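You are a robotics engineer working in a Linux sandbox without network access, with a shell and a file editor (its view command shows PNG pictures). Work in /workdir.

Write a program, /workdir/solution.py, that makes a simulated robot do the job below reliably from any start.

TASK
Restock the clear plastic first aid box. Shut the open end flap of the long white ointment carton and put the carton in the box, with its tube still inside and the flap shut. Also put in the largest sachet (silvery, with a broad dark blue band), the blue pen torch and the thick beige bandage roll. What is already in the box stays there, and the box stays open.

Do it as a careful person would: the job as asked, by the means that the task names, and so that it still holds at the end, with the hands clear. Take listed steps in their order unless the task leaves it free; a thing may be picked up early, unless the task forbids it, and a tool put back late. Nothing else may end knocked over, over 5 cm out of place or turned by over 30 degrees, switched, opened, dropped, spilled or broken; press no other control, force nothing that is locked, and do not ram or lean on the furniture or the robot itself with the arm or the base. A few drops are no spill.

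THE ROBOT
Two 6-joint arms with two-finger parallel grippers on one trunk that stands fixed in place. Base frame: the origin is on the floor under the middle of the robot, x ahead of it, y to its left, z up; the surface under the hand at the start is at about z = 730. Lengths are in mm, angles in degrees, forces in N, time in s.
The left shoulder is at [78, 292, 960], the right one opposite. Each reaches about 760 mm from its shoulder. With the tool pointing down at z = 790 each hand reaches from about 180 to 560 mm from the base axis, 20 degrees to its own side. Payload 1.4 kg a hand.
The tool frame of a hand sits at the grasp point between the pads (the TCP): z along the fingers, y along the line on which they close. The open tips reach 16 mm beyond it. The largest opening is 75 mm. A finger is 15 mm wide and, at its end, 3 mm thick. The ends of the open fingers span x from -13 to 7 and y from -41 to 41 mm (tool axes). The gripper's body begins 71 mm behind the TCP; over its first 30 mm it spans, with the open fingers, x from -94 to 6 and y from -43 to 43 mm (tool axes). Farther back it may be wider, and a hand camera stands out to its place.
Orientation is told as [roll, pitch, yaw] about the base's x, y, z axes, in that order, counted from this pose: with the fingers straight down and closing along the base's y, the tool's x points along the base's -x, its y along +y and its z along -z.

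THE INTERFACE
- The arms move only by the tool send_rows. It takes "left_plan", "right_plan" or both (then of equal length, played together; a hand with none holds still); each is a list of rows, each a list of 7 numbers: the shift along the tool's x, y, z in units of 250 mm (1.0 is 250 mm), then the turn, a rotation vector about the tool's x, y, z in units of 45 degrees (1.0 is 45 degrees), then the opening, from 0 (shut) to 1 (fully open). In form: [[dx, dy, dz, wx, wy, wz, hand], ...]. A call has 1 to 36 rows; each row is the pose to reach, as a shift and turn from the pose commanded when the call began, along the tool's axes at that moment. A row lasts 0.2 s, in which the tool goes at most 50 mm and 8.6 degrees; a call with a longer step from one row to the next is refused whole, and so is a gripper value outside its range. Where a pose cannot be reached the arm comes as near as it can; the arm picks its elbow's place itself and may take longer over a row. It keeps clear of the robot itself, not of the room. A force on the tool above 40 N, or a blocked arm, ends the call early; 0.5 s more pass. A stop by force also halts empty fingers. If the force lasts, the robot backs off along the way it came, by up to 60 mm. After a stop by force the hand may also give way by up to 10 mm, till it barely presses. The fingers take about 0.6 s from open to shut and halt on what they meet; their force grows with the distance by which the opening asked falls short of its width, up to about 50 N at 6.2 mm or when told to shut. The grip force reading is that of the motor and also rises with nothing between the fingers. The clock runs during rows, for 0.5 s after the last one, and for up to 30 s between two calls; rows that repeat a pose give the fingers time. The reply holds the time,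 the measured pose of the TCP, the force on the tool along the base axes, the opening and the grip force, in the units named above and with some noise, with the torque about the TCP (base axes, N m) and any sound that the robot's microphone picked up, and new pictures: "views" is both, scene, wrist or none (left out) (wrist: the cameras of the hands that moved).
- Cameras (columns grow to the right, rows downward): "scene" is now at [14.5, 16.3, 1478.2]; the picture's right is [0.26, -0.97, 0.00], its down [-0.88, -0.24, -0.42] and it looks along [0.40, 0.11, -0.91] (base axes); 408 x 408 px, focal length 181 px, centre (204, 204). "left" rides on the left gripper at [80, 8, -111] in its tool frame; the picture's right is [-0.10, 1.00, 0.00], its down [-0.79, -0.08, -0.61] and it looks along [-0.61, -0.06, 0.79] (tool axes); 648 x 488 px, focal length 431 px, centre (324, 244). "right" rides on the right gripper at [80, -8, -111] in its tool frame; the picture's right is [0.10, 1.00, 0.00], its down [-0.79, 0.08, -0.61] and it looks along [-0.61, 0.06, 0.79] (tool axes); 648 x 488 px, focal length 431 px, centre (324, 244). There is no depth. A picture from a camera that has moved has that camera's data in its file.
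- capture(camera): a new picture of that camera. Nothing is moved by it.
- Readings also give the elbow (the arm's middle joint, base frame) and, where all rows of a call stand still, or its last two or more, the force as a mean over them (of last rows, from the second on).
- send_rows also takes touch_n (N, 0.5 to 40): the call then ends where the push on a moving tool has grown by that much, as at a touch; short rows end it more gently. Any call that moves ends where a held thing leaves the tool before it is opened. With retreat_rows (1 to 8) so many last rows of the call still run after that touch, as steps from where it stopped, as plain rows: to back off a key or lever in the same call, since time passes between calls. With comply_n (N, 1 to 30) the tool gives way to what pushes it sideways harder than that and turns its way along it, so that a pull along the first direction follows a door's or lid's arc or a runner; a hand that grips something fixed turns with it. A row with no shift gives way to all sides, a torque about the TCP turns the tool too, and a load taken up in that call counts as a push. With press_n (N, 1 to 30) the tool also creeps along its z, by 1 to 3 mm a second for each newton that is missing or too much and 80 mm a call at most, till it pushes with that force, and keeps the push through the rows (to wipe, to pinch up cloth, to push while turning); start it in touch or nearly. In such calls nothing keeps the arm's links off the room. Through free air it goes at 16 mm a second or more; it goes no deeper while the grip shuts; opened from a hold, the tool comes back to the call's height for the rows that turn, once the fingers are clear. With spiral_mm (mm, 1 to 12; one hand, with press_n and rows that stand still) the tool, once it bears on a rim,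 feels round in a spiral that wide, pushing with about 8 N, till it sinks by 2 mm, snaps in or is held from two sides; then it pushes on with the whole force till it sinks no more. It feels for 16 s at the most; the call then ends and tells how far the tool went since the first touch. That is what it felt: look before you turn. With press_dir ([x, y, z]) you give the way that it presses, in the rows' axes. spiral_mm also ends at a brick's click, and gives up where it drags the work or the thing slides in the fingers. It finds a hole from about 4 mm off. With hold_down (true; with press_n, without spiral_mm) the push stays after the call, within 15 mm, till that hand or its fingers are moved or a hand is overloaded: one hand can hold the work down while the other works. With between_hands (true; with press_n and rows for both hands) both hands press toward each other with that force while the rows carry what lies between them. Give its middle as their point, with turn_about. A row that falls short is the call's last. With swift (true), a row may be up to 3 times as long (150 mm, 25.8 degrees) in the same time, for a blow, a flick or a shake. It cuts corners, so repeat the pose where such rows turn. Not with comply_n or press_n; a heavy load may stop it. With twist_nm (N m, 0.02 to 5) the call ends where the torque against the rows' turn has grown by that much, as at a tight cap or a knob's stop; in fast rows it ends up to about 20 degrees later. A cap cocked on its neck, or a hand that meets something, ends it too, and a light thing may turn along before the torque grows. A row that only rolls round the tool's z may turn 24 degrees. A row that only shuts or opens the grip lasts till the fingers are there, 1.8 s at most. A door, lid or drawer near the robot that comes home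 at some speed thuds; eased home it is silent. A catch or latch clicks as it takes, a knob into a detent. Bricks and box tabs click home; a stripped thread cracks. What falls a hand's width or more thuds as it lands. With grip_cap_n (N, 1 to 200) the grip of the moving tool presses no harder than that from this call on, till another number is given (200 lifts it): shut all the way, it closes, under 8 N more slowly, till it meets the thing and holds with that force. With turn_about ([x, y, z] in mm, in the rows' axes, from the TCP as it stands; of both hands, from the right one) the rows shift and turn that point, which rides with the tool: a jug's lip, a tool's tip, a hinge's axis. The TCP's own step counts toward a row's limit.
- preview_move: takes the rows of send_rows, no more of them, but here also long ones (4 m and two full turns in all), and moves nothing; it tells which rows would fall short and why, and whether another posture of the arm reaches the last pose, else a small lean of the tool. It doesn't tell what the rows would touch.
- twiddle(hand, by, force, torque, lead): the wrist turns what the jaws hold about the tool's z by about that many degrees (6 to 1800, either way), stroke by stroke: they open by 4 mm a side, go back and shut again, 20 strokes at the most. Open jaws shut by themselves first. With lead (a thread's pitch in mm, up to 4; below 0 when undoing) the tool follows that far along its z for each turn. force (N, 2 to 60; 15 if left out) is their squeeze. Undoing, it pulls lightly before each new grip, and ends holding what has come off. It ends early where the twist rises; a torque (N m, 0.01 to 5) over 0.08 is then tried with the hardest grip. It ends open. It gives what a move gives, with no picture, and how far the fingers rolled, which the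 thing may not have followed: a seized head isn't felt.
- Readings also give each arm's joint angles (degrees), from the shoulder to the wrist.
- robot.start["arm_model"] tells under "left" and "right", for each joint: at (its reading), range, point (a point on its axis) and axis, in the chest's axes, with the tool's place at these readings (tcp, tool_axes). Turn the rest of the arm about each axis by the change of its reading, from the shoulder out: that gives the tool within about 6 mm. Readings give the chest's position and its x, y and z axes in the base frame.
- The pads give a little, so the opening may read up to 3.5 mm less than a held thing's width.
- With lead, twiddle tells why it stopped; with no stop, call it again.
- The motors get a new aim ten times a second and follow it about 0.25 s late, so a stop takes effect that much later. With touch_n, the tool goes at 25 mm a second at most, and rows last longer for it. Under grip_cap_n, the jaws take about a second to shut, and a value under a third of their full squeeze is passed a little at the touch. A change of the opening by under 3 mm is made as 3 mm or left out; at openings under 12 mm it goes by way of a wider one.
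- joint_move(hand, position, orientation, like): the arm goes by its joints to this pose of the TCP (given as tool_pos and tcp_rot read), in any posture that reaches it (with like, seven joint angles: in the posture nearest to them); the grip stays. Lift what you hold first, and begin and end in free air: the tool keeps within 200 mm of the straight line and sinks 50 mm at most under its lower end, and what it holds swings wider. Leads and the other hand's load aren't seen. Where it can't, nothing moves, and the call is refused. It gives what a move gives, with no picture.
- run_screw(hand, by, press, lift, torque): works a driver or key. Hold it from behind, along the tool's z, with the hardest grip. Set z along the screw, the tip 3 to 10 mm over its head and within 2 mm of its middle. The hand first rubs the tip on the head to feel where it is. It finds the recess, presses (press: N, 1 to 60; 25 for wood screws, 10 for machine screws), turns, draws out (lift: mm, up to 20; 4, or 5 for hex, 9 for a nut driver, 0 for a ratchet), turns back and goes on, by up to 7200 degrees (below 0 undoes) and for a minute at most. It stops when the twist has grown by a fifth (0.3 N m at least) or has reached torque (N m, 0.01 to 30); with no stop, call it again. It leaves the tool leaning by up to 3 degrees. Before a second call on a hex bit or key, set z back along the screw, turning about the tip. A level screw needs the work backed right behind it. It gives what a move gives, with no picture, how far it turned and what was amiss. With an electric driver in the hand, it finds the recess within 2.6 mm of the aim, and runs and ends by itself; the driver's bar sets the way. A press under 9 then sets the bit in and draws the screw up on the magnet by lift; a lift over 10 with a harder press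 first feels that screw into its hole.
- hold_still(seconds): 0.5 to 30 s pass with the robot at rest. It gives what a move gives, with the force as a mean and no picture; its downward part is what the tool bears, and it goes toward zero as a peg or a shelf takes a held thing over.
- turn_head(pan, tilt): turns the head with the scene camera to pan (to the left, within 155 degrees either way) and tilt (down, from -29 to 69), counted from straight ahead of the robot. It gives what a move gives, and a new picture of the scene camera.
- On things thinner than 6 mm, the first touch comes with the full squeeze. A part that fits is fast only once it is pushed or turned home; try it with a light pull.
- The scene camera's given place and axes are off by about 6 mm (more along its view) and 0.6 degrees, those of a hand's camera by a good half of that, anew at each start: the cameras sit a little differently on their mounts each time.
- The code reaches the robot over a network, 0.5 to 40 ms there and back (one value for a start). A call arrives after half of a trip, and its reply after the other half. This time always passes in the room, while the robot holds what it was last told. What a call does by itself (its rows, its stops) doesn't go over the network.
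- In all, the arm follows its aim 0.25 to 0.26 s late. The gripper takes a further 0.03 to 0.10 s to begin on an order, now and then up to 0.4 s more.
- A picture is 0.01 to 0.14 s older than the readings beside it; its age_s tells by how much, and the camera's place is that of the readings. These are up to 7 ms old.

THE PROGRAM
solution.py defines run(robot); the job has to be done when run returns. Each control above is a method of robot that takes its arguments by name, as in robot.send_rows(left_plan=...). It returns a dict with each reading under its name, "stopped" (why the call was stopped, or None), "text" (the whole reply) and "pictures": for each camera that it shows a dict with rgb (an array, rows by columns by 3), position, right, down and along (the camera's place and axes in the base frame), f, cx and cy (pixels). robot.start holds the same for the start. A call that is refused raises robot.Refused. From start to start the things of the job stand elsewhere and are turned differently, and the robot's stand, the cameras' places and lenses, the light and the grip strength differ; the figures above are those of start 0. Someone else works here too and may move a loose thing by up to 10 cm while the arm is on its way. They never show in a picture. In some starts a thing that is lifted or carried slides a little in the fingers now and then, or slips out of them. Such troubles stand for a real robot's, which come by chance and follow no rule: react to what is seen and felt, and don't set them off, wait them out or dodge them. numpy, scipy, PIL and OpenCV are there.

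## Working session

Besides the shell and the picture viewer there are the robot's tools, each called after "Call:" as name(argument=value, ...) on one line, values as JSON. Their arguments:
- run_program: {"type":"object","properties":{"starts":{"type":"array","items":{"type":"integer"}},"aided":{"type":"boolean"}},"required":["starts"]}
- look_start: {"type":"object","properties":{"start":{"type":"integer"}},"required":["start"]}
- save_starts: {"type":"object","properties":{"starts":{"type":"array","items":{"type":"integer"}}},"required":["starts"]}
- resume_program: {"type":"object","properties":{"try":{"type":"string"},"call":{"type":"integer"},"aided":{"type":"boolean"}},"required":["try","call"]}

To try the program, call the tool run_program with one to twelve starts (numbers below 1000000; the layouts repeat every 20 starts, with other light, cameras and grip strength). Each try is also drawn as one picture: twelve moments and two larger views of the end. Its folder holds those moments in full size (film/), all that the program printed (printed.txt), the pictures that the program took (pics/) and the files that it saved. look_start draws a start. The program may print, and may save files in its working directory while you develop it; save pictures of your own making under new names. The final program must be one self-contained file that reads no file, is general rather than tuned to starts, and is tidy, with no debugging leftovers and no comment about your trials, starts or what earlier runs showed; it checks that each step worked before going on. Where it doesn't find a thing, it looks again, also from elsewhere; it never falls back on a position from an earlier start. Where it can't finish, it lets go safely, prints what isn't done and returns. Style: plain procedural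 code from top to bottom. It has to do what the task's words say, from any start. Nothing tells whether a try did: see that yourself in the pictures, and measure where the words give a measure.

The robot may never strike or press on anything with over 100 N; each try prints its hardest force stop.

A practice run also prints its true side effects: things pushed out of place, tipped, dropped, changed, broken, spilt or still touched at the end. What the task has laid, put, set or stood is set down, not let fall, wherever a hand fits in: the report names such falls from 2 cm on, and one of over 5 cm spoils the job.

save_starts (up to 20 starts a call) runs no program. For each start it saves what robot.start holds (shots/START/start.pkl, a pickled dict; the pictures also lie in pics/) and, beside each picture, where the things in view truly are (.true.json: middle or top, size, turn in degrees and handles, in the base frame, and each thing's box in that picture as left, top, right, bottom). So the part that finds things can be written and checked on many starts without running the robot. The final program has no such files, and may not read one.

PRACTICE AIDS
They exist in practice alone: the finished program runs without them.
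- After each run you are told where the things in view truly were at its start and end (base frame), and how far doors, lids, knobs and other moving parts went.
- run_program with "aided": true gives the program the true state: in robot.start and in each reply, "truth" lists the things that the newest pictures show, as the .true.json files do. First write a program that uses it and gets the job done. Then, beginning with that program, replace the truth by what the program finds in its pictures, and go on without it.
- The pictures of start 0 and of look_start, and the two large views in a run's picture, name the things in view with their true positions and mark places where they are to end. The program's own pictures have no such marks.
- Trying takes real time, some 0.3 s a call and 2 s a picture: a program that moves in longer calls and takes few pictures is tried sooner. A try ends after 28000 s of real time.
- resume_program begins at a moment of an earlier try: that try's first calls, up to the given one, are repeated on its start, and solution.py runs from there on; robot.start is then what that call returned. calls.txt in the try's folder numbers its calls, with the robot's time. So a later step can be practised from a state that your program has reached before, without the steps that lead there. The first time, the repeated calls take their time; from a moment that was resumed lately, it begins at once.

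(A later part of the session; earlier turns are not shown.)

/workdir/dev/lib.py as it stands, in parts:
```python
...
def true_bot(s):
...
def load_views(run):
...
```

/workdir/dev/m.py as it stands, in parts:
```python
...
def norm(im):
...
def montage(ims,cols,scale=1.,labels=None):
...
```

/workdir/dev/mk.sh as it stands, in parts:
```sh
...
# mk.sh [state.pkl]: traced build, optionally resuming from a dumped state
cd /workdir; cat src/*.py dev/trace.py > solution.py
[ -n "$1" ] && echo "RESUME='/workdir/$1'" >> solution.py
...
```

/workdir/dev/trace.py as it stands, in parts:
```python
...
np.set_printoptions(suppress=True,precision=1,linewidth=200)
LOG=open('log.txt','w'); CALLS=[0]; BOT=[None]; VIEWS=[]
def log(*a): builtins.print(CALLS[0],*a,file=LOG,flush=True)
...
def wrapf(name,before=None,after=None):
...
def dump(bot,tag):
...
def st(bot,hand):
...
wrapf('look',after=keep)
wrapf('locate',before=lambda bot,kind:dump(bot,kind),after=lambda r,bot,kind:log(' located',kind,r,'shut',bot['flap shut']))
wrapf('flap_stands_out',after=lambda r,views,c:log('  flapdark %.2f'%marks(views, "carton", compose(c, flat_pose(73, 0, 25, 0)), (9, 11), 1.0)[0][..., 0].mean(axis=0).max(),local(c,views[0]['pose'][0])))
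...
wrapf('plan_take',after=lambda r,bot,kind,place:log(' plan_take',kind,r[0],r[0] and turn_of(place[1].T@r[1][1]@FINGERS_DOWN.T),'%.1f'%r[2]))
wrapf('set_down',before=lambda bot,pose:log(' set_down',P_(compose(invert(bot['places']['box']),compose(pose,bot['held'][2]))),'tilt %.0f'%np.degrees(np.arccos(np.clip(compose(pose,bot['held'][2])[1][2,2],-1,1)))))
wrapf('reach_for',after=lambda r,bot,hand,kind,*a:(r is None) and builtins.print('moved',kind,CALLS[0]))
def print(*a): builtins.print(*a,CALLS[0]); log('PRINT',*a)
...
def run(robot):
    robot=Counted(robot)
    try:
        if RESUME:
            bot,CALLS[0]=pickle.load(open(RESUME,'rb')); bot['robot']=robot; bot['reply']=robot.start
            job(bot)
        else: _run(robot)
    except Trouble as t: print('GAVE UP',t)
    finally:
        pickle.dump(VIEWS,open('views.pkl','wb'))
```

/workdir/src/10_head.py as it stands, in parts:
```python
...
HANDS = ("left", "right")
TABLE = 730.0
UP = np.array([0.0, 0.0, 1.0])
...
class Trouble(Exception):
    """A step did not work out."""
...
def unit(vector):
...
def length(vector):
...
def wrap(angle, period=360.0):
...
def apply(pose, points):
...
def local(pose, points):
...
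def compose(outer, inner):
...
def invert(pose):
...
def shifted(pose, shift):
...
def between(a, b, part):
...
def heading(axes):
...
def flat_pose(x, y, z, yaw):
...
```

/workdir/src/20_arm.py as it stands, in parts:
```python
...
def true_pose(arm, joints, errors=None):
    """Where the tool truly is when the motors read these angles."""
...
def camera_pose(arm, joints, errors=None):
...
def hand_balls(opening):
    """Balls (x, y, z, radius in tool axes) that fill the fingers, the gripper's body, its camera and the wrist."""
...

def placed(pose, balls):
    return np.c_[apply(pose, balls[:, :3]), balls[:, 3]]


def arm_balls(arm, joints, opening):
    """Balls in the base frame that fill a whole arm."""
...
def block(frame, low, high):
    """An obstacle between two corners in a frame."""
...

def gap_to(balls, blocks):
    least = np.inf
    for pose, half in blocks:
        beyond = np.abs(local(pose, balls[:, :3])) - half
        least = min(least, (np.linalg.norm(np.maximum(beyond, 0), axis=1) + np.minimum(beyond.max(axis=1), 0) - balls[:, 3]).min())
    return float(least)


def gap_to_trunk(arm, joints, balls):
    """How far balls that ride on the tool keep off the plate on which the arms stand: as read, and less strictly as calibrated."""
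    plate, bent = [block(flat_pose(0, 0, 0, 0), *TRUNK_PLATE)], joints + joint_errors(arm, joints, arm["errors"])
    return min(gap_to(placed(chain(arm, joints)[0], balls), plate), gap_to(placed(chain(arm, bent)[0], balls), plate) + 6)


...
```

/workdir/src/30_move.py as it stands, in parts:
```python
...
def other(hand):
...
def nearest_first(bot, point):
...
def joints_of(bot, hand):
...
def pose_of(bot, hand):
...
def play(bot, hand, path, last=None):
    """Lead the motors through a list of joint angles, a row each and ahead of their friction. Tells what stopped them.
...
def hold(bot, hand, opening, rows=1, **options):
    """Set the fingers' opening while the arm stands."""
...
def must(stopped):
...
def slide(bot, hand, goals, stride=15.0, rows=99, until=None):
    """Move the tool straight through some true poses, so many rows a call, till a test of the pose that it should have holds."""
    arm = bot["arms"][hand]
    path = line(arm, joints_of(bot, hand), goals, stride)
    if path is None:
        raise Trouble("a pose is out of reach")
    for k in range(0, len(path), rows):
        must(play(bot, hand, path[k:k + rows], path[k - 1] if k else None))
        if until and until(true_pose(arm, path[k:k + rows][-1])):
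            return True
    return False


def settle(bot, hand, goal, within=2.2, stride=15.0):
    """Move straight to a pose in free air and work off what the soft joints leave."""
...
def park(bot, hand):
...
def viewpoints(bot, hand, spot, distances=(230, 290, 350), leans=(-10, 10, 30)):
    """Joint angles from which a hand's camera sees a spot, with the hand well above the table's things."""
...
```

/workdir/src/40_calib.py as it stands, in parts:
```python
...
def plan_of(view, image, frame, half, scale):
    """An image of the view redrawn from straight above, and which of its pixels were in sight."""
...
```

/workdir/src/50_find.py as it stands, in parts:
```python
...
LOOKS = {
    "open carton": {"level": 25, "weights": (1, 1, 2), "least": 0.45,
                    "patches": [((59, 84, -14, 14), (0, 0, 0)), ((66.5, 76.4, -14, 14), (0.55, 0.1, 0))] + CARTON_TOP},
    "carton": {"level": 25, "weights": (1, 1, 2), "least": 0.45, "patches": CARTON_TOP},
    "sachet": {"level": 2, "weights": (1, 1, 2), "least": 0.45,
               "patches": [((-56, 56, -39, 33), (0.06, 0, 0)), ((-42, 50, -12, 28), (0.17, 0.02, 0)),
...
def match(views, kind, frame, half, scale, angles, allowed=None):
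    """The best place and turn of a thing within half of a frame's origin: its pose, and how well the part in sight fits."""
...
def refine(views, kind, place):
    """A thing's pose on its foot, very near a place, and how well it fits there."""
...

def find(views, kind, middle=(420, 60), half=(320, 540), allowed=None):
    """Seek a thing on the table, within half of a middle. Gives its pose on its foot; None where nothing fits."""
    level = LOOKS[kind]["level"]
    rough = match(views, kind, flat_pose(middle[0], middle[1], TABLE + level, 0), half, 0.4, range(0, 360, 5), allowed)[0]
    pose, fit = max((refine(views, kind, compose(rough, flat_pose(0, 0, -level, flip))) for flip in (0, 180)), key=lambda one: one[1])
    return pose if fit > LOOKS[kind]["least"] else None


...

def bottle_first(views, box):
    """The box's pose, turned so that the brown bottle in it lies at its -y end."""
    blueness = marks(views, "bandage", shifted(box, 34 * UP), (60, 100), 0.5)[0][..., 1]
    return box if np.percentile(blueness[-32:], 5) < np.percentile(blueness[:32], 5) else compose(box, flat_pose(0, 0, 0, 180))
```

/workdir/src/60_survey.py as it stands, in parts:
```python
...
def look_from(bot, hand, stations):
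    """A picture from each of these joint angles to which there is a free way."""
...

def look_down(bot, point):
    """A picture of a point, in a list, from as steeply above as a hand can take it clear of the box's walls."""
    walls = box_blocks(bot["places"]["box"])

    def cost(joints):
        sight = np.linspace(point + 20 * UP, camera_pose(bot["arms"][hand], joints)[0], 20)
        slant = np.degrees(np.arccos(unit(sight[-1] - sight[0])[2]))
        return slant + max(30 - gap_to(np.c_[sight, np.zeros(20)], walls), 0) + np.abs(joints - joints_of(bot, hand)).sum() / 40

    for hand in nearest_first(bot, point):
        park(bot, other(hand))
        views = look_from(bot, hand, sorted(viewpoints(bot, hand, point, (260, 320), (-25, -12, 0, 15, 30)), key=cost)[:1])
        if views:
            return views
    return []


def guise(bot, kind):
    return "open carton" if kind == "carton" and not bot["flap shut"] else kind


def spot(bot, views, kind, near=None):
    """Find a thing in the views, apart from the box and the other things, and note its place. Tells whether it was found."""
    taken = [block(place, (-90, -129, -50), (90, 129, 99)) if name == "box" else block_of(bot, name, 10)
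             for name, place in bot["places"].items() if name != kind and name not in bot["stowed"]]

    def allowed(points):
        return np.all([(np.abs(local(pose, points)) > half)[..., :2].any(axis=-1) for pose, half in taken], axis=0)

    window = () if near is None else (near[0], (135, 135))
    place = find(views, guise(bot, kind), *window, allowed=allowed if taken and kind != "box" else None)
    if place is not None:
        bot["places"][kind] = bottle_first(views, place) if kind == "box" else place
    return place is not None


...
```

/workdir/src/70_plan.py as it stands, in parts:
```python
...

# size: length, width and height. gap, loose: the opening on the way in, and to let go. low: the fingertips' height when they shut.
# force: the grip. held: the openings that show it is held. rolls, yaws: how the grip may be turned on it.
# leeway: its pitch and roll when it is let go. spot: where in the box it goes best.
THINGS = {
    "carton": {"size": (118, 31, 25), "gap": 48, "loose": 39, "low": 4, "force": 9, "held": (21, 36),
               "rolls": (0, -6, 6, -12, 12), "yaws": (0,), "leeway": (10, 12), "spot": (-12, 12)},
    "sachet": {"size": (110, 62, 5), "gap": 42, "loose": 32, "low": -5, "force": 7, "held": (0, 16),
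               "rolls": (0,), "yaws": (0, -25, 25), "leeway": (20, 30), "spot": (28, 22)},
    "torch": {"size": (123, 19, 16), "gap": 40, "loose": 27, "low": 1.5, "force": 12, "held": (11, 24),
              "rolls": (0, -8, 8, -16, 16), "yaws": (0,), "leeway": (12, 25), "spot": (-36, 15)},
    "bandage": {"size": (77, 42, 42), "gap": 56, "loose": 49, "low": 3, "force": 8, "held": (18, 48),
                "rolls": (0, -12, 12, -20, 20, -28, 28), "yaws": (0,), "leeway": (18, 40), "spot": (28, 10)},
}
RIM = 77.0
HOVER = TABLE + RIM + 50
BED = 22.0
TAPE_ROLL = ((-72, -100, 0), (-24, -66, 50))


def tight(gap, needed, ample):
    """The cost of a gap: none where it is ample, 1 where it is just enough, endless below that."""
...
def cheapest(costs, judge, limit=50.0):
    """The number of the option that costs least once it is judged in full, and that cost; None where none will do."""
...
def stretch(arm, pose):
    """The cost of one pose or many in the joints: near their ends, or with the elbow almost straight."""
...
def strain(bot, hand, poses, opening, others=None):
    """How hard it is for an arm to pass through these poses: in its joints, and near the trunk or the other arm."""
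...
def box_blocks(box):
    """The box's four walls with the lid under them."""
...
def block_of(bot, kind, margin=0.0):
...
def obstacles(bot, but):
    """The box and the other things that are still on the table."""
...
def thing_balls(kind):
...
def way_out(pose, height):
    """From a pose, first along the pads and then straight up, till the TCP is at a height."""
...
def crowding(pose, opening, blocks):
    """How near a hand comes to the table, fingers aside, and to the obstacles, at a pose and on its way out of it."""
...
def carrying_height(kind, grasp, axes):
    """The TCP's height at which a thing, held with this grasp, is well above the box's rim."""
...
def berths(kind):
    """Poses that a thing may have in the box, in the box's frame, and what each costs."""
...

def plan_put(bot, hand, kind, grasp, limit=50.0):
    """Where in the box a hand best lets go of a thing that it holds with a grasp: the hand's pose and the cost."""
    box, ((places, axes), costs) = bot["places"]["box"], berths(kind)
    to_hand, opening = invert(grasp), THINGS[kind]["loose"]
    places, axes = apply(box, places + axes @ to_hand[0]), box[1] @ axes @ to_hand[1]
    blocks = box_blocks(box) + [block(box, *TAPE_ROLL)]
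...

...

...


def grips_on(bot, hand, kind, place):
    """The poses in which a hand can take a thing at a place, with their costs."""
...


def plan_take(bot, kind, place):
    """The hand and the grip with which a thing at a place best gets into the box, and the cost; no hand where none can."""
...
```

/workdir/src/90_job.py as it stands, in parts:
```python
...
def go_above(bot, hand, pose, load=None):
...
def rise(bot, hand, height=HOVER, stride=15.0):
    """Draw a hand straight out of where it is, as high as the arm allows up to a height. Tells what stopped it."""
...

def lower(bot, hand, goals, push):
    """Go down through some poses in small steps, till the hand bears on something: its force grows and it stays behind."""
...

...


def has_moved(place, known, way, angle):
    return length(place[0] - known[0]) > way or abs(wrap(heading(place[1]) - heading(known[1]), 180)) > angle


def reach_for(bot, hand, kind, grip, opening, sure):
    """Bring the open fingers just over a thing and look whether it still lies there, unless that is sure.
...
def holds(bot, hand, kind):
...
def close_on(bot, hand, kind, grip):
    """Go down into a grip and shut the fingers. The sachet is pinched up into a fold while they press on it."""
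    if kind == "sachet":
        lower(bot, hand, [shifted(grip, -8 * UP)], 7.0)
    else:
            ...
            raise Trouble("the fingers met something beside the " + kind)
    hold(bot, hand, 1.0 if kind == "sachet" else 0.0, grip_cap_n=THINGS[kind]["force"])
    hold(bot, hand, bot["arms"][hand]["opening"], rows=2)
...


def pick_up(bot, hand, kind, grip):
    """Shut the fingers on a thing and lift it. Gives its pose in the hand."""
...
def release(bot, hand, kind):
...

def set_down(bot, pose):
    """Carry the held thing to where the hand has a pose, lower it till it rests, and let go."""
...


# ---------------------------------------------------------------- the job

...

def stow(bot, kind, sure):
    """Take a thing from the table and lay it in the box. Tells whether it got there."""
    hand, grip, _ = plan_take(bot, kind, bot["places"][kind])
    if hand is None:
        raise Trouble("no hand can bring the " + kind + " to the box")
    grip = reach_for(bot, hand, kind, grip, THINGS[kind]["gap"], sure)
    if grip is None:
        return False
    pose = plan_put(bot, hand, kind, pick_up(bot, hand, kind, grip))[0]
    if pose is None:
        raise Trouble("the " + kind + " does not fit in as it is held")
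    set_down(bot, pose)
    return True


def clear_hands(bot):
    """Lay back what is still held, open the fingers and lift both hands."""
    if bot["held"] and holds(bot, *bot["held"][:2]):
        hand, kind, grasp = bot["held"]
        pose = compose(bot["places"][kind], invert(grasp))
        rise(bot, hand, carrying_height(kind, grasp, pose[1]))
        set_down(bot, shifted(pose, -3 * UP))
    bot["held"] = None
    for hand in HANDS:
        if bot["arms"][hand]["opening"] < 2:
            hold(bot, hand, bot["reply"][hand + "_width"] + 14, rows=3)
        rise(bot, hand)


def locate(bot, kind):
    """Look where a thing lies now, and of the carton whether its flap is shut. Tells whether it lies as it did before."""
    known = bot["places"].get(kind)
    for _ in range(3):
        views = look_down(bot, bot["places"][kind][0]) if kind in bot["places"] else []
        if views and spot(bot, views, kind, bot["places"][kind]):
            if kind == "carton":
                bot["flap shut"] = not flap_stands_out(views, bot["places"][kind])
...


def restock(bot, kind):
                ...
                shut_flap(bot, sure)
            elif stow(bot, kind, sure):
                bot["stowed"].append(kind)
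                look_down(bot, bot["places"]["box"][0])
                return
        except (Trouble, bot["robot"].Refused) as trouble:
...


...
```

```bash
cd /workdir && cat > dev/t40.py <<'E'
exec(open('dev/lib.py').read())
ims=[];labs=[]
for run in sys.argv[1:]:
    V=load_views(run); n=-1; picks=[]
    for k,v in enumerate(V):
        if len(v['places'])==5 and len(v['stowed'])>n and not v['held']: n=len(v['stowed']); picks.append(v)
    for v in picks:
        box=v['places']['box']; b2,bf=refine([v],'box',box); s='%s n%d box %.2f %s %.1f |'%(run[-3:],len(v['stowed']),bf,local(box,b2[0])[:2],wrap(heading(b2[1])-heading(box[1])))
        for kind in THINGS:
            fr=shifted(box,(28+LOOKS[kind]['level'])*UP)
            p,f=match([v],kind,fr,(60,85),0.6,range(0,360,5))
            s+=' %s%s %.2f (%d,%d,%d)'%(kind[:4],'*' if kind in v['stowed'] else ' ',f,*local(box,p[0])[:2],wrap(heading(p[1])-heading(box[1])))
        print(s,flush=True)
        pl,seen=plan_of(v,v['rgb'],shifted(box,38*UP),(95,135),1.3); ims.append(norm(pl*seen[...,None])[...,::-1]); labs.append(run[-3:])
    while len(ims)%5: ims.append(ims[-1]*0); labs.append('')
cv2.imwrite('dev/a.png',montage([np.ascontiguousarray(np.rot90(i)) for i in ims],5,0.95,labs))
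E
python3 dev/t40.py 019_start103 019_start106 019_start107 019_start112 019_start115 019_start119
```

```text
103 n0 box 0.26 [14.  -4.7] -1.0 | cart  0.41 (-11,85,-180) sach  0.34 (21,80,175) torc  0.01 (46,-43,-90) band  0.22 (-21,-1,-69)
103 n1 box 0.45 [2. 2.] 0.5 | cart* 0.74 (-8,11,-95) sach  0.49 (-30,21,85) torc  0.10 (-3,26,85) band  0.12 (-55,-61,95)
103 n2 box 0.39 [ 0.7 -4.7] -1.5 | cart* 0.32 (-51,-3,85) sach* 0.30 (-8,26,110) torc  0.23 (6,46,110) band  0.16 (-59,1,90)
103 n3 box 0.48 [ 2.7 -2. ] 0.5 | cart* 0.46 (-58,74,80) sach* 0.35 (-43,71,-105) torc* 0.67 (21,1,-110) band  0.09 (-59,-66,-80)
103 n4 box 0.45 [2. 0.] 0.5 | cart* 0.51 (-59,70,80) sach* 0.36 (-46,71,-105) torc* 0.07 (-31,-23,155) band* 0.41 (18,15,95)
106 n0 box 0.53 [10.7 -8. ] -4.0 | cart  0.40 (-60,78,-90) sach  0.38 (-18,75,100) torc  0.06 (13,85,-170) band  0.17 (-8,-5,175)
106 n1 box 0.62 [ 9.3 -6. ] -1.0 | cart* 0.51 (-4,19,90) sach  0.34 (21,8,-90) torc  0.29 (0,84,-175) band  0.17 (-45,4,90)
106 n2 box 0.70 [ 8.  -3.3] -0.5 | cart* 0.49 (-14,38,90) sach* 0.17 (-8,35,90) torc  0.46 (16,49,85) band  0.18 (-55,1,90)
106 n3 box 0.62 [ 8.7 -6.7] -1.0 | cart* 0.44 (-60,53,-95) sach* -0.15 (-60,-85,135) torc* 0.78 (-19,16,90) band  0.03 (-60,-85,5)
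107 n0 box 0.34 [2. 8.] 0.5 | cart  0.42 (-6,85,-5) sach  0.43 (-15,84,175) torc  0.02 (-60,51,5) band  0.19 (-48,-5,0)
107 n1 box 0.64 [2.  1.3] -0.5 | cart* 0.60 (-18,6,-99) sach  0.46 (-28,28,85) torc  0.10 (-13,85,175) band  0.16 (-40,-81,10)
107 n2 box 0.64 [2.7 0.7] -0.5 | cart* 0.45 (-43,40,95) sach* 0.27 (-8,13,60) torc  0.16 (35,38,90) band  0.17 (-39,-76,10)
107 n3 box 0.65 [2.7 0.7] 0.5 | cart* 0.27 (25,45,75) sach* 0.11 (59,9,-25) torc* 0.87 (-28,11,-94) band  0.17 (60,75,-104)
107 n4 box 0.49 [ 3.3 -8. ] -0.5 | cart* 0.19 (-60,81,-94) sach* -0.03 (-60,85,65) torc* 0.88 (-29,13,-94) band* 0.70 (28,8,95)
112 n0 box 0.60 [ 2.7 -5.3] -2.5 | cart  0.35 (-41,-1,70) sach  0.35 (-16,66,115) torc  0.01 (-36,81,110) band  0.17 (-18,-1,100)
112 n1 box 0.62 [ 3.3 -3.3] -2.0 | cart* 0.57 (-8,11,95) sach  0.46 (-24,28,95) torc  0.13 (-3,11,95) band  0.09 (-60,-50,100)
112 n2 box 0.64 [6.  0.7] -0.5 | cart* 0.49 (6,26,-95) sach* 0.26 (-11,34,80) torc  0.20 (14,49,80) band  0.23 (-59,18,-85)
112 n3 box 0.63 [7.3 0. ] 0.5 | cart* 0.47 (14,60,-100) sach* 0.05 (16,85,-40) torc* 0.85 (-31,13,85) band  0.10 (-59,-70,145)
112 n4 box 0.63 [2.7 0.7] 0.5 | cart* 0.34 (41,84,-95) sach* 0.27 (36,84,80) torc* 0.86 (-33,13,85) band* 0.85 (33,-9,90)
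115 n0 box 0.48 [ 2.7 -2.7] -0.5 | cart  0.44 (-59,23,90) sach  0.39 (38,63,80) torc  0.04 (-60,84,-15) band  0.19 (-33,-15,175)
115 n1 box 0.55 [ 2.7 -8. ] -2.5 | cart* 0.48 (41,24,-105) sach  0.28 (-31,13,85) torc  0.15 (-6,31,-100) band  0.25 (-55,-5,90)
115 n2 box 0.32 [-1.3 -7.3] -4.0 | cart* 0.42 (45,46,-95) sach* 0.36 (34,18,-95) torc  0.40 (13,38,85) band  0.18 (-59,-1,100)
115 n3 box 0.30 [-0.  -4.7] -4.0 | cart* 0.41 (-44,11,85) sach* 0.05 (-48,23,-95) torc* 0.70 (9,14,-85) band  0.18 (-59,0,-100)
115 n4 box 0.63 [ 2.  -2.7] 0.5 | cart* 0.48 (-59,21,85) sach* 0.24 (-43,56,-100) torc* 0.62 (9,16,-90) band* 0.19 (53,9,90)
119 n0 box 0.29 [-13.3   8. ] 5.0 | cart  0.39 (-26,85,-175) sach  0.36 (-11,68,100) torc  0.04 (43,53,115) band  0.14 (-31,-11,5)
119 n1 box 0.50 [ 4.7 -2. ] 2.0 | cart* 0.57 (-5,11,-95) sach  0.37 (-26,19,90) torc  0.08 (-1,34,85) band  0.28 (-59,-70,120)
119 n2 box 0.31 [-14.   8.] 5.0 | cart* 0.51 (-38,-11,90) sach* 0.22 (11,10,-90) torc  0.17 (0,76,5) band  0.25 (-56,-6,95)
119 n3 box 0.31 [-14.   8.] 5.0 | cart* 0.40 (18,-29,95) sach* 0.11 (16,6,-100) torc* 0.83 (-36,8,-100) band  0.03 (59,63,155)
119 n4 box 0.59 [ 2.7 -4. ] -0.5 | cart* 0.47 (-15,1,-100) sach* -0.31 (-21,84,-40) torc* 0.86 (-39,13,80) band* 0.59 (24,3,-95)
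```

View /workdir/dev/a.png

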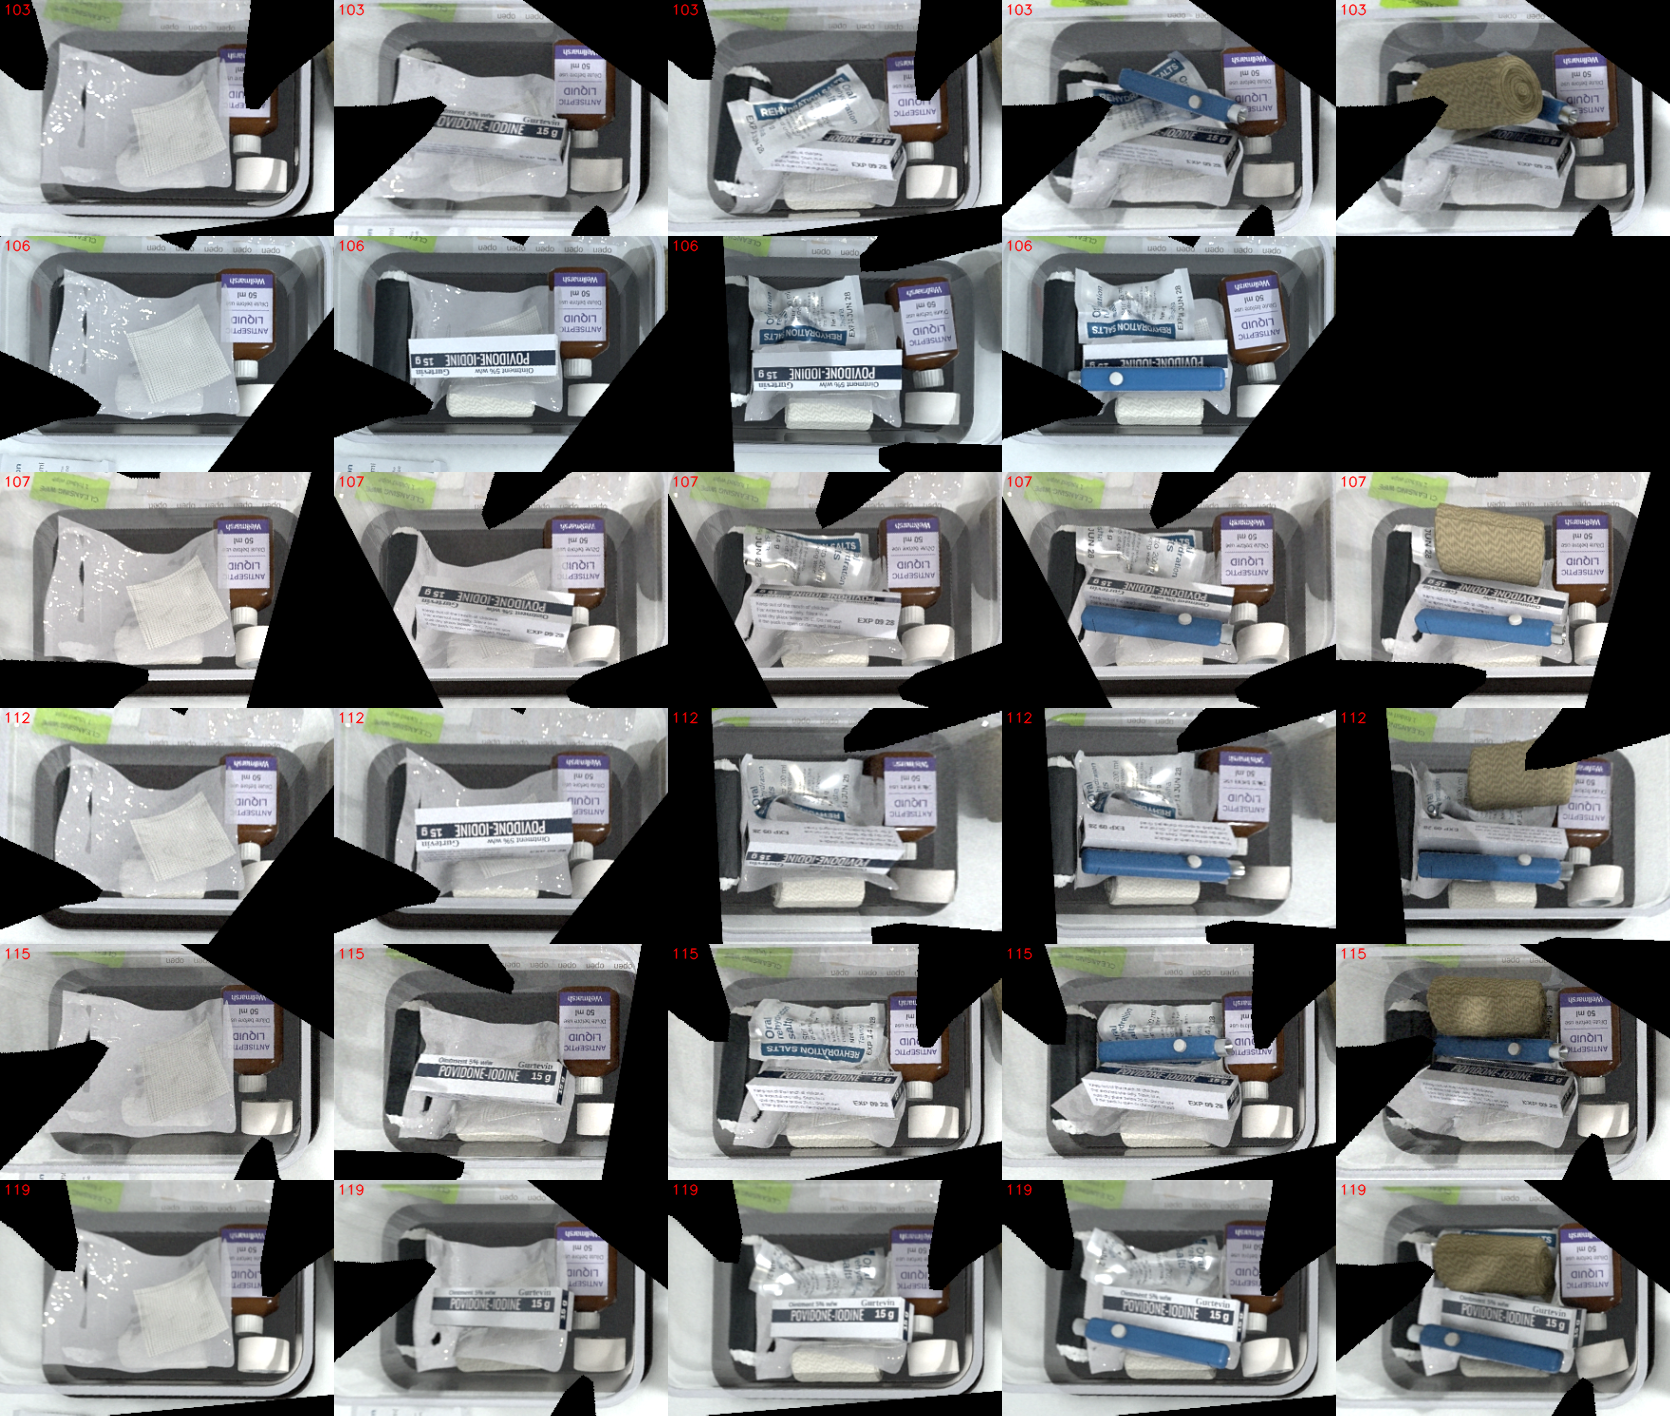

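```bash
cd /workdir && python3 - <<'E'
import re
p='src/70_plan.py'; s=open(p).read()
old=s[s.index('def plan_put('):s.index('def grips_on(')]
new='''def clutter(bot, kind, fingers, body):
    """The cost of the fingers and the held thing, as balls, meeting what is stowed already; above all the torch's key."""
    solid = [block_of(bot, name) for name in bot["stowed"] if name != "sachet"]
    cost = np.clip(-gap_to(fingers, solid) / 10, 0, 1) + (kind != "sachet") * np.clip(-gap_to(body, solid) / 8, 0, 2)
    if "torch" in bot["stowed"]:
        cost += 20 * np.clip(1 - gap_to(np.vstack([fingers, body]), [block(bot["places"]["torch"], *TORCH_KEY)]) / 25, 0, 1) ** 2
    return cost


def plan_put(bot, hand, kind, grasp, limit=50.0):
    """Where in the box a hand best lets go of a thing that it holds with a grasp: the hand's pose and the cost."""
    box, ((places, axes), costs) = bot["places"]["box"], berths(kind)
    to_hand, opening = invert(grasp), THINGS[kind]["loose"]
    places, axes = apply(box, places + axes @ to_hand[0]), box[1] @ axes @ to_hand[1]
    blocks = box_blocks(box) + [block(box, *TAPE_ROLL)]

    def judge(k):
        pose = (places[k], axes[k])
        cost = crowding(pose, opening, blocks)
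        if cost < np.inf:
            cost += strain(bot, hand, way_out(pose, carrying_height(kind, grasp, axes[k]))[::2], opening)
        return cost + clutter(bot, kind, placed(pose, hand_balls(opening)), placed(compose(pose, grasp), thing_balls(kind)))

    k, cost = cheapest(costs + 0.5 * stretch(bot["arms"][hand], (places, axes)), judge, limit)
    return None if k is None else (places[k], axes[k]), cost


'''
s=s.replace(old,new).replace('TAPE_ROLL = ((-72, -100, 0), (-24, -66, 50))\n','TAPE_ROLL = ((-72, -100, 0), (-24, -66, 50))\nTORCH_KEY = ((-30, -6, -30), (30, 6, 18))\n')
open(p,'w').write(s)
E
cat > dev/t41.py <<'E'
exec(open('dev/lib.py').read())
import matplotlib; matplotlib.use('Agg') if False else None
E
cat > dev/t41.py <<'E'
exec(open('dev/lib.py').read())
# whole sequence of puts planned on the true layouts
for s in map(int,sys.argv[1:]):
    bot=true_bot(s); box=bot['places']['box']; out='%2d'%s; t0=time.time()
    for kind in THINGS:
        place=bot['places'][kind]; hand,grip,c=plan_take(bot,kind,place)
        if hand is None: out+=' | %s NONE'%kind; continue
        grasp=compose(invert(grip),place); pose,c2=plan_put(bot,hand,kind,grasp); at=compose(pose,grasp); rel=compose(invert(box),at)
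        mid=apply(rel,[0,0,THINGS[kind]['size'][2]/2])
        out+=' | %s %s(%3.0f,%3.0f,%3.0f) t%2.0f %4.1f'%(kind[0],hand[0],mid[0],mid[1],wrap(heading(rel[1]),180),np.degrees(np.arccos(min(1,-pose[1][2,2]))),c)
        if kind=='bandage': out+=' key %.0f'%gap_to(np.vstack([placed(pose,hand_balls(49)),placed(at,thing_balls(kind))]),[block(bot['places']['torch'],*TORCH_KEY)])
        bot['places'][kind]=shifted(at,{'carton':4,'torch':8}.get(kind,0)*UP); bot['stowed'].append(kind)
    print(out,'%.0fs'%(time.time()-t0),flush=True)
E
export OMP_NUM_THREADS=1 OPENBLAS_NUM_THREADS=1; (python3 dev/t41.py 0 1 2 3 4 5 6 7 8 9 > /tmp/o1 & python3 dev/t41.py 10 11 12 13 14 15 16 17 18 19 > /tmp/o2; wait); cat /tmp/o1 /tmp/o2
```

```text
 0 | c l(-16, 10,-90) t 0  0.0 | s l( 24, 20,-90) t18  0.8 | t r(-40, 20, 90) t31  2.0 | b r( 32, 10,-90) t24  1.9 key 27 31s
 1 | c l(-16, 10,-90) t 0  0.0 | s l( 24, 20,-90) t10  0.6 | t l(-48, 10, 90) t20  1.7 | b l( 32, 10, 90) t23  1.3 key 30 17s
 2 | c l( -8, 10,-90) t 6  0.3 | s l( 32, 20,-90) t18  1.0 | t l(-40, 20, 90) t 8  1.0 | b l( 32, 10, 90) t20  1.8 key 24 12s
 3 | c r(-16, 10, 90) t27  0.7 | s l( 32, 10, 90) t31  1.5 | t l(  8, -0,-90) t33  4.8 | b r( 32,-70, 60) t30 11.3 key 17 128s
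 4 | c l(-16, 10,-90) t12  0.1 | s l( 24, 20,-90) t18  0.8 | t l(-16, 10, 90) t 0  2.3 | b r( 32,-50,-90) t24  4.4 key 22 127s
 5 | c l( -8, 10, 90) t12  0.4 | s l( 32, 20, 90) t30  1.2 | t r(-40, 10,-90) t31  1.4 | b r( 32,  0,-90) t24  2.4 key 27 22s
 6 | c l( -8, 10,-90) t 0  0.0 | s l( 32, 20, 90) t15  1.0 | t l(-40, 10, 90) t18  1.4 | b r( 32,-40,-90) t54  5.9 key 34 12s
 7 | c l(-16, 10,-90) t 0  0.0 | s l( 24, 20,-90) t18  0.8 | t l(-16, 10, 90) t 0  2.1 | b r( 32,-50,-90) t24  4.4 key 22 143s
 8 | c l( -8, 10,-90) t 0  0.0 | s l( 32, 20, 90) t15  1.0 | t l(-40, 20,-90) t10  1.2 | b r( 32,-40,-90) t54  5.9 key 38 13s
 9 | c l( -8, 10, 90) t12  0.4 | s l( 32, 20, 90) t30  1.2 | t r(-40, 10, 90) t31  1.4 | b r( 32,  0,-90) t24  2.4 key 27 26s
10 | c r(-16, 10, 90) t27  0.7 | s l( 32, 20, 90) t30  1.5 | t r(-40, 10,-90) t31  2.1 | b r( 32, -0,-90) t25  2.1 key 26 42s
11 | c l( -8, 10, 90) t12  0.4 | s l( 32, 20, 90) t30  1.2 | t r(-40, 10,-90) t31  1.4 | b r( 32,  0,-90) t24  2.4 key 27 26s
12 | c l( -8, 10,-90) t 0  0.0 | s l( 32, 20, 90) t15  1.0 | t l(-40, 20, 90) t27  2.2 | b r( 32,-40,-90) t54  5.9 key 39 13s
13 | c l( -8, 10, 90) t12  0.4 | s l( 32, 20, 90) t30  1.2 | t r(-48, 10,-90) t32  2.0 | b r( 32, 10,-90) t29  2.2 key 24 15s
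14 | c l(-16, 10,-90) t 0  0.0 | s l( 24, 20,-90) t18  0.8 | t r(-40, 20,-90) t31  2.0 | b r( 32, 10,-90) t24  1.9 key 27 39s
15 | c r(-16, 10, 90) t12  0.2 | s l( 32, 20,-90) t31  1.1 | t l(  8, 20, 90) t14  4.4 | b r( 32,-60, 60) t31  6.1 key 22 185s
16 | c l( -8, 10,-90) t 0  0.0 | s l( 32, 20, 90) t15  1.0 | t l(-40, 20,-90) t14  0.9 | b l( 32, 10, 90) t15  2.4 key 30 24s
17 | c r(-16, 10, 90) t27  0.7 | s l( 32, 10, 90) t31  1.5 | t l(  8, 10, 90) t25  4.1 | b r( 32,-70, 60) t24  8.5 key 21 130s
18 | c l(-16, 10,-90) t 0  0.0 | s l( 24, 20,-90) t 2  0.7 | t l(-40, 20,-90) t10  2.1 | b r( 32,-40,-90) t54  5.5 key 38 27s
19 | c r(-16, 10, 90) t17  0.4 | s l( 32, 20,-90) t30  1.2 | t r(-40, 10,-90) t22  1.8 | b r( 32,  0,-90) t17  1.8 key 26 28s
```

```bash
cd /workdir && python3 - <<'E'
p='src/20_arm.py'; s=open(p).read()
s=s.replace('''def placed(pose, balls):
    return np.c_[apply(pose, balls[:, :3]), balls[:, 3]]
''','''def placed(pose, balls):
    """Balls at one pose or many."""
    middles = balls[:, :3] @ np.swapaxes(pose[1], -1, -2) + pose[0][..., None, :]
    return np.concatenate([middles, np.broadcast_to(balls[:, 3:], middles.shape[:-1] + (1,))], axis=-1)
''')
old=s[s.index('def gap_to(balls'):s.index('def gap_to_trunk')]
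s=s.replace(old,'''def gap_to(balls, blocks):
    least = np.inf
    for pose, half in blocks:
        beyond = np.abs(local(pose, balls[..., :3])) - half
        gaps = np.linalg.norm(np.maximum(beyond, 0), axis=-1) + np.minimum(beyond.max(axis=-1), 0) - balls[..., 3]
        least = np.minimum(least, gaps.min(axis=-1))
    return least


''')
open(p,'w').write(s)
p='src/70_plan.py'; s=open(p).read()
old=s[s.index('def clutter('):s.index('def grips_on(')]
new='''def clutter(bot, kind, grasp, poses):
    """At many poses of a hand, the cost of its fingers and its load meeting what is stowed already; above all the torch's key."""
    hand = hand_balls(THINGS[kind]["loose"])
    fingers, load = placed(poses, hand[np.isin(hand[:, 2], (16, -9, -32))]), placed(poses, placed(grasp, thing_balls(kind)))
    solid = [block_of(bot, name) for name in bot["stowed"] if name != "sachet"]
    cost = np.clip(-gap_to(fingers, solid) / 10, 0, 1) + (kind != "sachet") * np.clip(-gap_to(load, solid) / 8, 0, 2)
    keys = [block(bot["places"]["torch"], *TORCH_KEY)] if "torch" in bot["stowed"] else []
    return cost + 20 * np.clip(1 - np.minimum(gap_to(fingers, keys), gap_to(load, keys)) / 25, 0, 1) ** 2


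def plan_put(bot, hand, kind, grasp, limit=50.0):
    """Where in the box a hand best lets go of a thing that it holds with a grasp: the hand's pose and the cost."""
    box, ((places, axes), costs) = bot["places"]["box"], berths(kind)
    to_hand, opening, blocks = invert(grasp), THINGS[kind]["loose"], box_blocks(box) + [block(box, *TAPE_ROLL)]
    places, axes = apply(box, places + axes @ to_hand[0]), box[1] @ axes @ to_hand[1]
    costs = costs + 0.5 * stretch(bot["arms"][hand], (places, axes))
    places, axes, costs = places[costs < limit], axes[costs < limit], costs[costs < limit]

    def judge(k):
        pose = (places[k], axes[k])
        cost = crowding(pose, opening, blocks)
        return cost if cost == np.inf else cost + strain(bot, hand, way_out(pose, carrying_height(kind, grasp, axes[k]))[::2], opening)

    k, cost = cheapest(costs + clutter(bot, kind, grasp, (places, axes)), judge, limit)
    return None if k is None else (places[k], axes[k]), cost


'''
s=s.replace(old,new)
open(p,'w').write(s)
E
export OMP_NUM_THREADS=1 OPENBLAS_NUM_THREADS=1; (python3 dev/t41.py 0 1 2 3 4 > /tmp/o1 & python3 dev/t41.py 15 16 17 18 > /tmp/o2; wait); cat /tmp/o1 /tmp/o2
```

```text
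 0 | c l(-16, 10,-90) t 0  0.0 | s l( 24, 20,-90) t15  0.8 | t r(-40, 20, 90) t31  1.6 | b r( 32, 10,-90) t24  1.9 key 27 4s
 1 | c l( -8, 10,-90) t 0  0.0 | s l( 24, 20,-90) t10  0.7 | t l(-32, 20,-90) t 5  0.7 | b l( 32, 10, 90) t23  2.3 key 23 3s
 2 | c l( -8, 10,-90) t 6  0.3 | s l( 24, 20,-90) t10  0.8 | t l(-32, 20,-90) t 5  0.6 | b l( 32, 10, 90) t14  1.7 key 24 3s
 3 | c r(-16, 10, 90) t27  0.7 | s l( 32, 20, 90) t31  1.2 | t r( -0, 20,-30) t21  4.6 | b r( 32,-60,-90) t23  4.7 key 22 4s
 4 | c l(-16, 10,-90) t12  0.1 | s l( 24, 20,-90) t15  0.8 | t l(-32, 10, 90) t 0  1.9 | b r( 32,  0,-90) t33  2.4 key 22 5s
15 | c r(-16, 10, 90) t12  0.2 | s l( 16, 20,-90) t15  1.0 | t l(  8, 20, 90) t14  3.7 | b r( 24,-60, 30) t13  5.8 key 21 5s
16 | c l( -8, 10,-90) t 0  0.0 | s l( 24, 20,-90) t10  0.7 | t l(-32, 10, 90) t 5  0.6 | b l( 32, 10, 90) t23  2.3 key 23 3s
17 | c r(-16, 10, 90) t27  0.7 | s l( 32, 20, 90) t31  1.2 | t l(  8, 10, 90) t25  4.1 | b r( 32,-70, 60) t24  8.0 key 21 5s
18 | c l( -8, 10,-90) t 0  0.0 | s l( 24, 20,-90) t18  0.8 | t l(-32, 20, 90) t13  0.9 | b r( 32,-40,-90) t54  5.6 key 34 2s
```

```bash
cd /workdir && python3 - <<'E'
p='src/70_plan.py'; s=open(p).read()
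old=s[s.index('# size: length'):s.index('RIM = 77.0')]
new='''# size: length, width and height. gap, loose: the opening on the way in, and to let go. low: the fingertips' height when they shut.
# sink: how much lower they feel for the table. force: the grip. held: the openings that show it is held.
# rolls, yaws: how the grip may be turned on it. leeway: its pitch and roll when it is let go. spot: where in the box it goes best.
THINGS = {
    "carton": {"size": (118, 31, 25), "gap": 48, "loose": 39, "low": 4, "sink": 0, "force": 9, "held": (21, 36),
               "rolls": (0, -6, 6, -12, 12), "yaws": (0,), "leeway": (10, 12), "spot": (-14, 12)},
    "sachet": {"size": (110, 62, 5), "gap": 42, "loose": 32, "low": 0, "sink": 12, "force": 7, "held": (-1, 16),
               "rolls": (0,), "yaws": (0, -25, 25), "leeway": (20, 30), "spot": (32, 22)},
    "torch": {"size": (123, 19, 16), "gap": 40, "loose": 27, "low": 1.5, "sink": 4, "force": 12, "held": (11, 24),
              "rolls": (0, -8, 8, -16, 16), "yaws": (0,), "leeway": (12, 25), "spot": (-40, 15)},
    "bandage": {"size": (77, 42, 42), "gap": 56, "loose": 49, "low": 3, "sink": 0, "force": 8, "held": (18, 48),
                "rolls": (0, -12, 12, -20, 20, -28, 28), "yaws": (0,), "leeway": (18, 40), "spot": (32, 10)},
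}
'''
s=s.replace(old,new)
s=s.replace('''def grips_on(bot''','''def plan_lay(bot, hand, kind, grasp, places):
    """The hand's pose in which it best lays a held thing on the table, at or near one of some places; None where it cannot."""
    shifts, opening, blocks = list(itertools.product((0, -10, 10, -20, 20), repeat=2)), THINGS[kind]["loose"], obstacles(bot, kind)
    options = [(shifted(place, [x, y, 0]), k + np.hypot(x, y) / 10) for k, place in enumerate(places) for x, y in shifts]

    def judge(k):
        pose = compose(options[k][0], invert(grasp))
        return (strain(bot, hand, way_out(pose, carrying_height(kind, grasp, pose[1])), opening) + crowding(pose, opening, blocks)
                + tight(gap_to(placed(options[k][0], thing_balls(kind)), blocks), 3, 15))

    k = cheapest([cost for _, cost in options], judge)[0]
    return None if k is None else compose(options[k][0], invert(grasp))


def grips_on(bot''')
open(p,'w').write(s)

p='src/30_move.py'; s=open(p).read()
s=s.replace('''    """Move the tool straight through some true poses, so many rows a call, till a test of the pose that it should have holds."""''','''    """Move the tool straight through some true poses, so many rows a call, till a test of how far it went in a call holds."""''')
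s=s.replace('''        must(play(bot, hand, path[k:k + rows], path[k - 1] if k else None))
        if until and until(true_pose(arm, path[k:k + rows][-1])):
''','''        before = pose_of(bot, hand)[0]
        must(play(bot, hand, path[k:k + rows], path[k - 1] if k else None))
        if until and until(pose_of(bot, hand)[0] - before):
''')
open(p,'w').write(s)

p='src/50_find.py'; s=open(p).read()
s=s.replace('''def find(views, kind, middle=(420, 60), half=(320, 540), allowed=None):
    """Seek a thing on the table, within half of a middle. Gives its pose on its foot; None where nothing fits."""
    level = LOOKS[kind]["level"]
    rough = match(views, kind, flat_pose(middle[0], middle[1], TABLE + level, 0), half, 0.4, range(0, 360, 5), allowed)[0]''','''def find(views, kind, middle=(420, 60, TABLE), half=(320, 540), allowed=None):
    """Seek a thing that stands as high as a middle and within half of it. Gives its pose on its foot; None where nothing fits."""
    level = LOOKS[kind]["level"]
    rough = match(views, kind, flat_pose(*(middle + level * UP), 0), half, 0.4, range(0, 360, 5), allowed)[0]''')
s=s.replace('''def bottle_first(''','''def changed_area(before, after, box):
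    """How many square mm inside the box look otherwise in a second view from the same place."""
    plans = [plan_of(view, cv2.GaussianBlur(view["rgb"], (0, 0), 1.5) / view["white"], shifted(box, 38 * UP), (70, 105), 1.0)
             for view in (before, after)]
    (old, seen), (new, still_seen), near = *plans, np.ones((9, 9), np.uint8)
    seen = cv2.erode((seen & still_seen).astype(np.uint8), near) > 0
    new = new * np.median(old[seen] / (new[seen] + 0.01), axis=0)
    beyond = np.maximum(new - cv2.dilate(old, near), cv2.erode(old, near) - new).max(axis=2)
    return int((seen & (beyond > 0.12)).sum())


def bottle_first(''')
open(p,'w').write(s)

p='src/60_survey.py'; s=open(p).read()
old=s[s.index('def look_down('):s.index('def guise(')]
new='''def look_down(bot, point):
    """A picture of a point, in a list, from as steeply above as a hand can take it clear of the box's walls."""
    walls = box_blocks(bot["places"]["box"])

    def cost(joints):
        sight = np.linspace(point + 20 * UP, camera_pose(bot["arms"][hand], joints)[0], 20)
        slant = np.degrees(np.arccos(unit(sight[-1] - sight[0])[2]))
        return slant + max(30 - gap_to(np.c_[sight, np.zeros(20)], walls), 0) + np.abs(joints - joints_of(bot, hand)).sum() / 40

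    for hand in nearest_first(bot, point):
        park(bot, other(hand))
        views = look_from(bot, hand, sorted(viewpoints(bot, hand, point, (260, 320), (-25, -12, 0, 15, 30)), key=cost)[:1])
        if views:
            return views
    return []


def look_again(bot, view):
    """A new picture, in a list, from where an earlier one was taken."""
    park(bot, other(view["hand"]))
    return look_from(bot, view["hand"], [view["joints"]])


'''
s=s.replace(old,new)
s=s.replace("window = () if near is None else (near[0], (135, 135))","window = () if near is None else (np.r_[near[0][:2], TABLE], (135, 135))")
open(p,'w').write(s)

p='src/90_job.py'; s=open(p).read()
old=s[s.index('def lower('):s.index('def has_moved(')]
s=s.replace(old,'''def lower(bot, hand, goals, sink=0.0):
    """Go down through some poses in small steps, and sink on by so much, unless the hand bears on something before.

    Tells how far above the last pose it has stopped.
    """
    def there(step):
        push = bot["reply"][hand + "_wrist_force"][2]
        return push > (4.8 if step[2] > -3.5 else 9.0) or pose_of(bot, hand)[0][2] < goals[-1][0][2] - sink + 2

    slide(bot, hand, goals + [shifted(goals[-1], -(sink + 12) * UP)], 3.0, 2, there)
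    return pose_of(bot, hand)[0][2] - goals[-1][0][2]


''')
old=s[s.index('    if kind == "sachet":\n        lower'):s.index('    hold(bot, hand, 1.0 if kind')]
s=s.replace(old,'''    if lower(bot, hand, [grip], THINGS[kind]["sink"]) > 11:
        raise Trouble("the fingers met something beside the " + kind)
''')
old=s[s.index('def set_down('):s.index('# ---------------------------------------------------------------- the job')]
s=s.replace(old,'''def set_down(bot, pose, sink=0.0):
    """Carry the held thing to where the hand has a pose, lower it till it rests, and let go."""
    if pose is None:
        raise Trouble("there is no place for the thing as it is held")
    hand, kind, grasp = bot["held"]
    _, backed, hover = way_out(pose, carrying_height(kind, grasp, pose[1]))
    go_above(bot, hand, hover, placed(grasp, thing_balls(kind)))
    settle(bot, hand, between(hover, backed, 0.4), 3.0, 10)
    if not holds(bot, hand, kind):
        raise Trouble("the " + kind + " has slipped")
    if lower(bot, hand, [backed, pose], sink) > 42:
        raise Trouble("the " + kind + " met something on its way down")
    bot["places"][kind] = compose(pose_of(bot, hand), grasp)
    release(bot, hand, kind)


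''')
old=s[s.index('def stow('):s.index('def locate(')]
s=s.replace(old,'''def stow(bot, kind, sure):
    """Take a thing from the table and lay it in the box. Tells whether the hand went through with that."""
    hand, grip, _ = plan_take(bot, kind, bot["places"][kind])
    if hand is None:
        raise Trouble("no hand can bring the " + kind + " to the box")
    grip = reach_for(bot, hand, kind, grip, THINGS[kind]["gap"], sure)
    if grip is not None:
        set_down(bot, plan_put(bot, hand, kind, pick_up(bot, hand, kind, grip))[0])
    return grip is not None


def has_arrived(bot, kind):
    """Look whether something new lies in the box; of the torch also where, since its key must not be touched."""
    before, views = bot["box view"], look_again(bot, bot["box view"])
    if not views or changed_area(before, views[0], bot["places"]["box"]) < 250:
        return False
    bot["box view"] = views[0]
    if kind == "torch":
        bot["places"][kind] = find(views, kind, bot["places"][kind][0], (45, 45)) or bot["places"][kind]
    return True


def clear_hands(bot):
    """Lay back what is still held, open the fingers and lift both hands."""
    if bot["held"] and holds(bot, *bot["held"][:2]):
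        hand, kind, grasp = bot["held"]
        rise(bot, hand, carrying_height(kind, grasp, pose_of(bot, hand)[1]))
        set_down(bot, plan_lay(bot, hand, kind, grasp, [bot["places"][kind]]), 5)
    bot["held"] = None
    for hand in HANDS:
        if bot["arms"][hand]["opening"] < 2:
            hold(bot, hand, bot["reply"][hand + "_width"] + 14, rows=3)
        rise(bot, hand)


''')
s=s.replace('''            elif stow(bot, kind, sure):
                bot["stowed"].append(kind)
                look_down(bot, bot["places"]["box"][0])
''','''            elif stow(bot, kind, sure) and has_arrived(bot, kind):
                bot["stowed"].append(kind)
''')
s=s.replace('''    look_down(bot, bot["places"]["box"][0])
    for kind in THINGS:''','''    if "box view" not in bot:
        bot["box view"] = look_down(bot, bot["places"]["box"][0])[0]
    for kind in THINGS:''')
open(p,'w').write(s)

p='dev/trace.py'; s=open(p).read()
s=s.replace("wrapf('set_down',before=lambda bot,pose:log(","wrapf('changed_area',after=lambda r,*a:(log(' changed',r),r<600 and builtins.print('changed',r,CALLS[0])))\nwrapf('lower',after=lambda r,bot,hand,*a:log('   lower %.1f'%r,st(bot,hand)))\nwrapf('play',after=lambda r,bot,hand,*a,**k:FR.append((CALLS[0],hand,bot['arms'][hand]['told'],bot['arms'][hand]['lead'],joints_of(bot,hand),bot['reply'][hand+'_wrist_force'])))\nwrapf('set_down',before=lambda bot,pose,*a:pose and log(")
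s=s.replace("VIEWS=[]","VIEWS=[]; FR=[]").replace("pickle.dump(VIEWS,open('views.pkl','wb'))","pickle.dump(VIEWS,open('views.pkl','wb')); pickle.dump(FR,open('fr.pkl','wb'))")
s=s.replace("after=lambda r,bot,kind:log(' located',kind,r,'shut',bot['flap shut'])","after=lambda r,bot,kind:(log(' located',kind,r,'shut',bot['flap shut']),r or builtins.print('not as before',kind,CALLS[0]))")
open(p,'w').write(s)
E
cat > dev/t42.py <<'E'
exec(open('dev/lib.py').read())
for run in sys.argv[1:]:
    V=load_views(run); n=-1; picks=[]
    for k,v in enumerate(V):
        if len(v['places'])==5 and len(v['stowed'])>n and not v['held']: n=len(v['stowed']); picks.append(v)
    print(run,[(round(length(a['pose'][0]-b['pose'][0])),changed_area(a,b,a['places']['box'])) for a,b in zip(picks,picks[1:])])
E
python3 dev/t42.py 019_start103 019_start106 019_start107 019_start112 019_start115 019_start119; dev/mk.sh
```

```text
019_start103 [(61, 4765), (56, 7532), (56, 4591), (3, 3205)]
019_start106 [(6, 5673), (59, 7414), (60, 4121)]
019_start107 [(59, 4861), (1, 3547), (2, 3544), (59, 3017)]
019_start112 [(3, 4067), (177, 5835), (1, 2174), (127, 7065)]
019_start115 [(31, 5603), (30, 3999), (1, 1971), (61, 5934)]
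019_start119 [(63, 5108), (61, 5837), (3, 3478), (60, 6956)]
1362 solution.py
```

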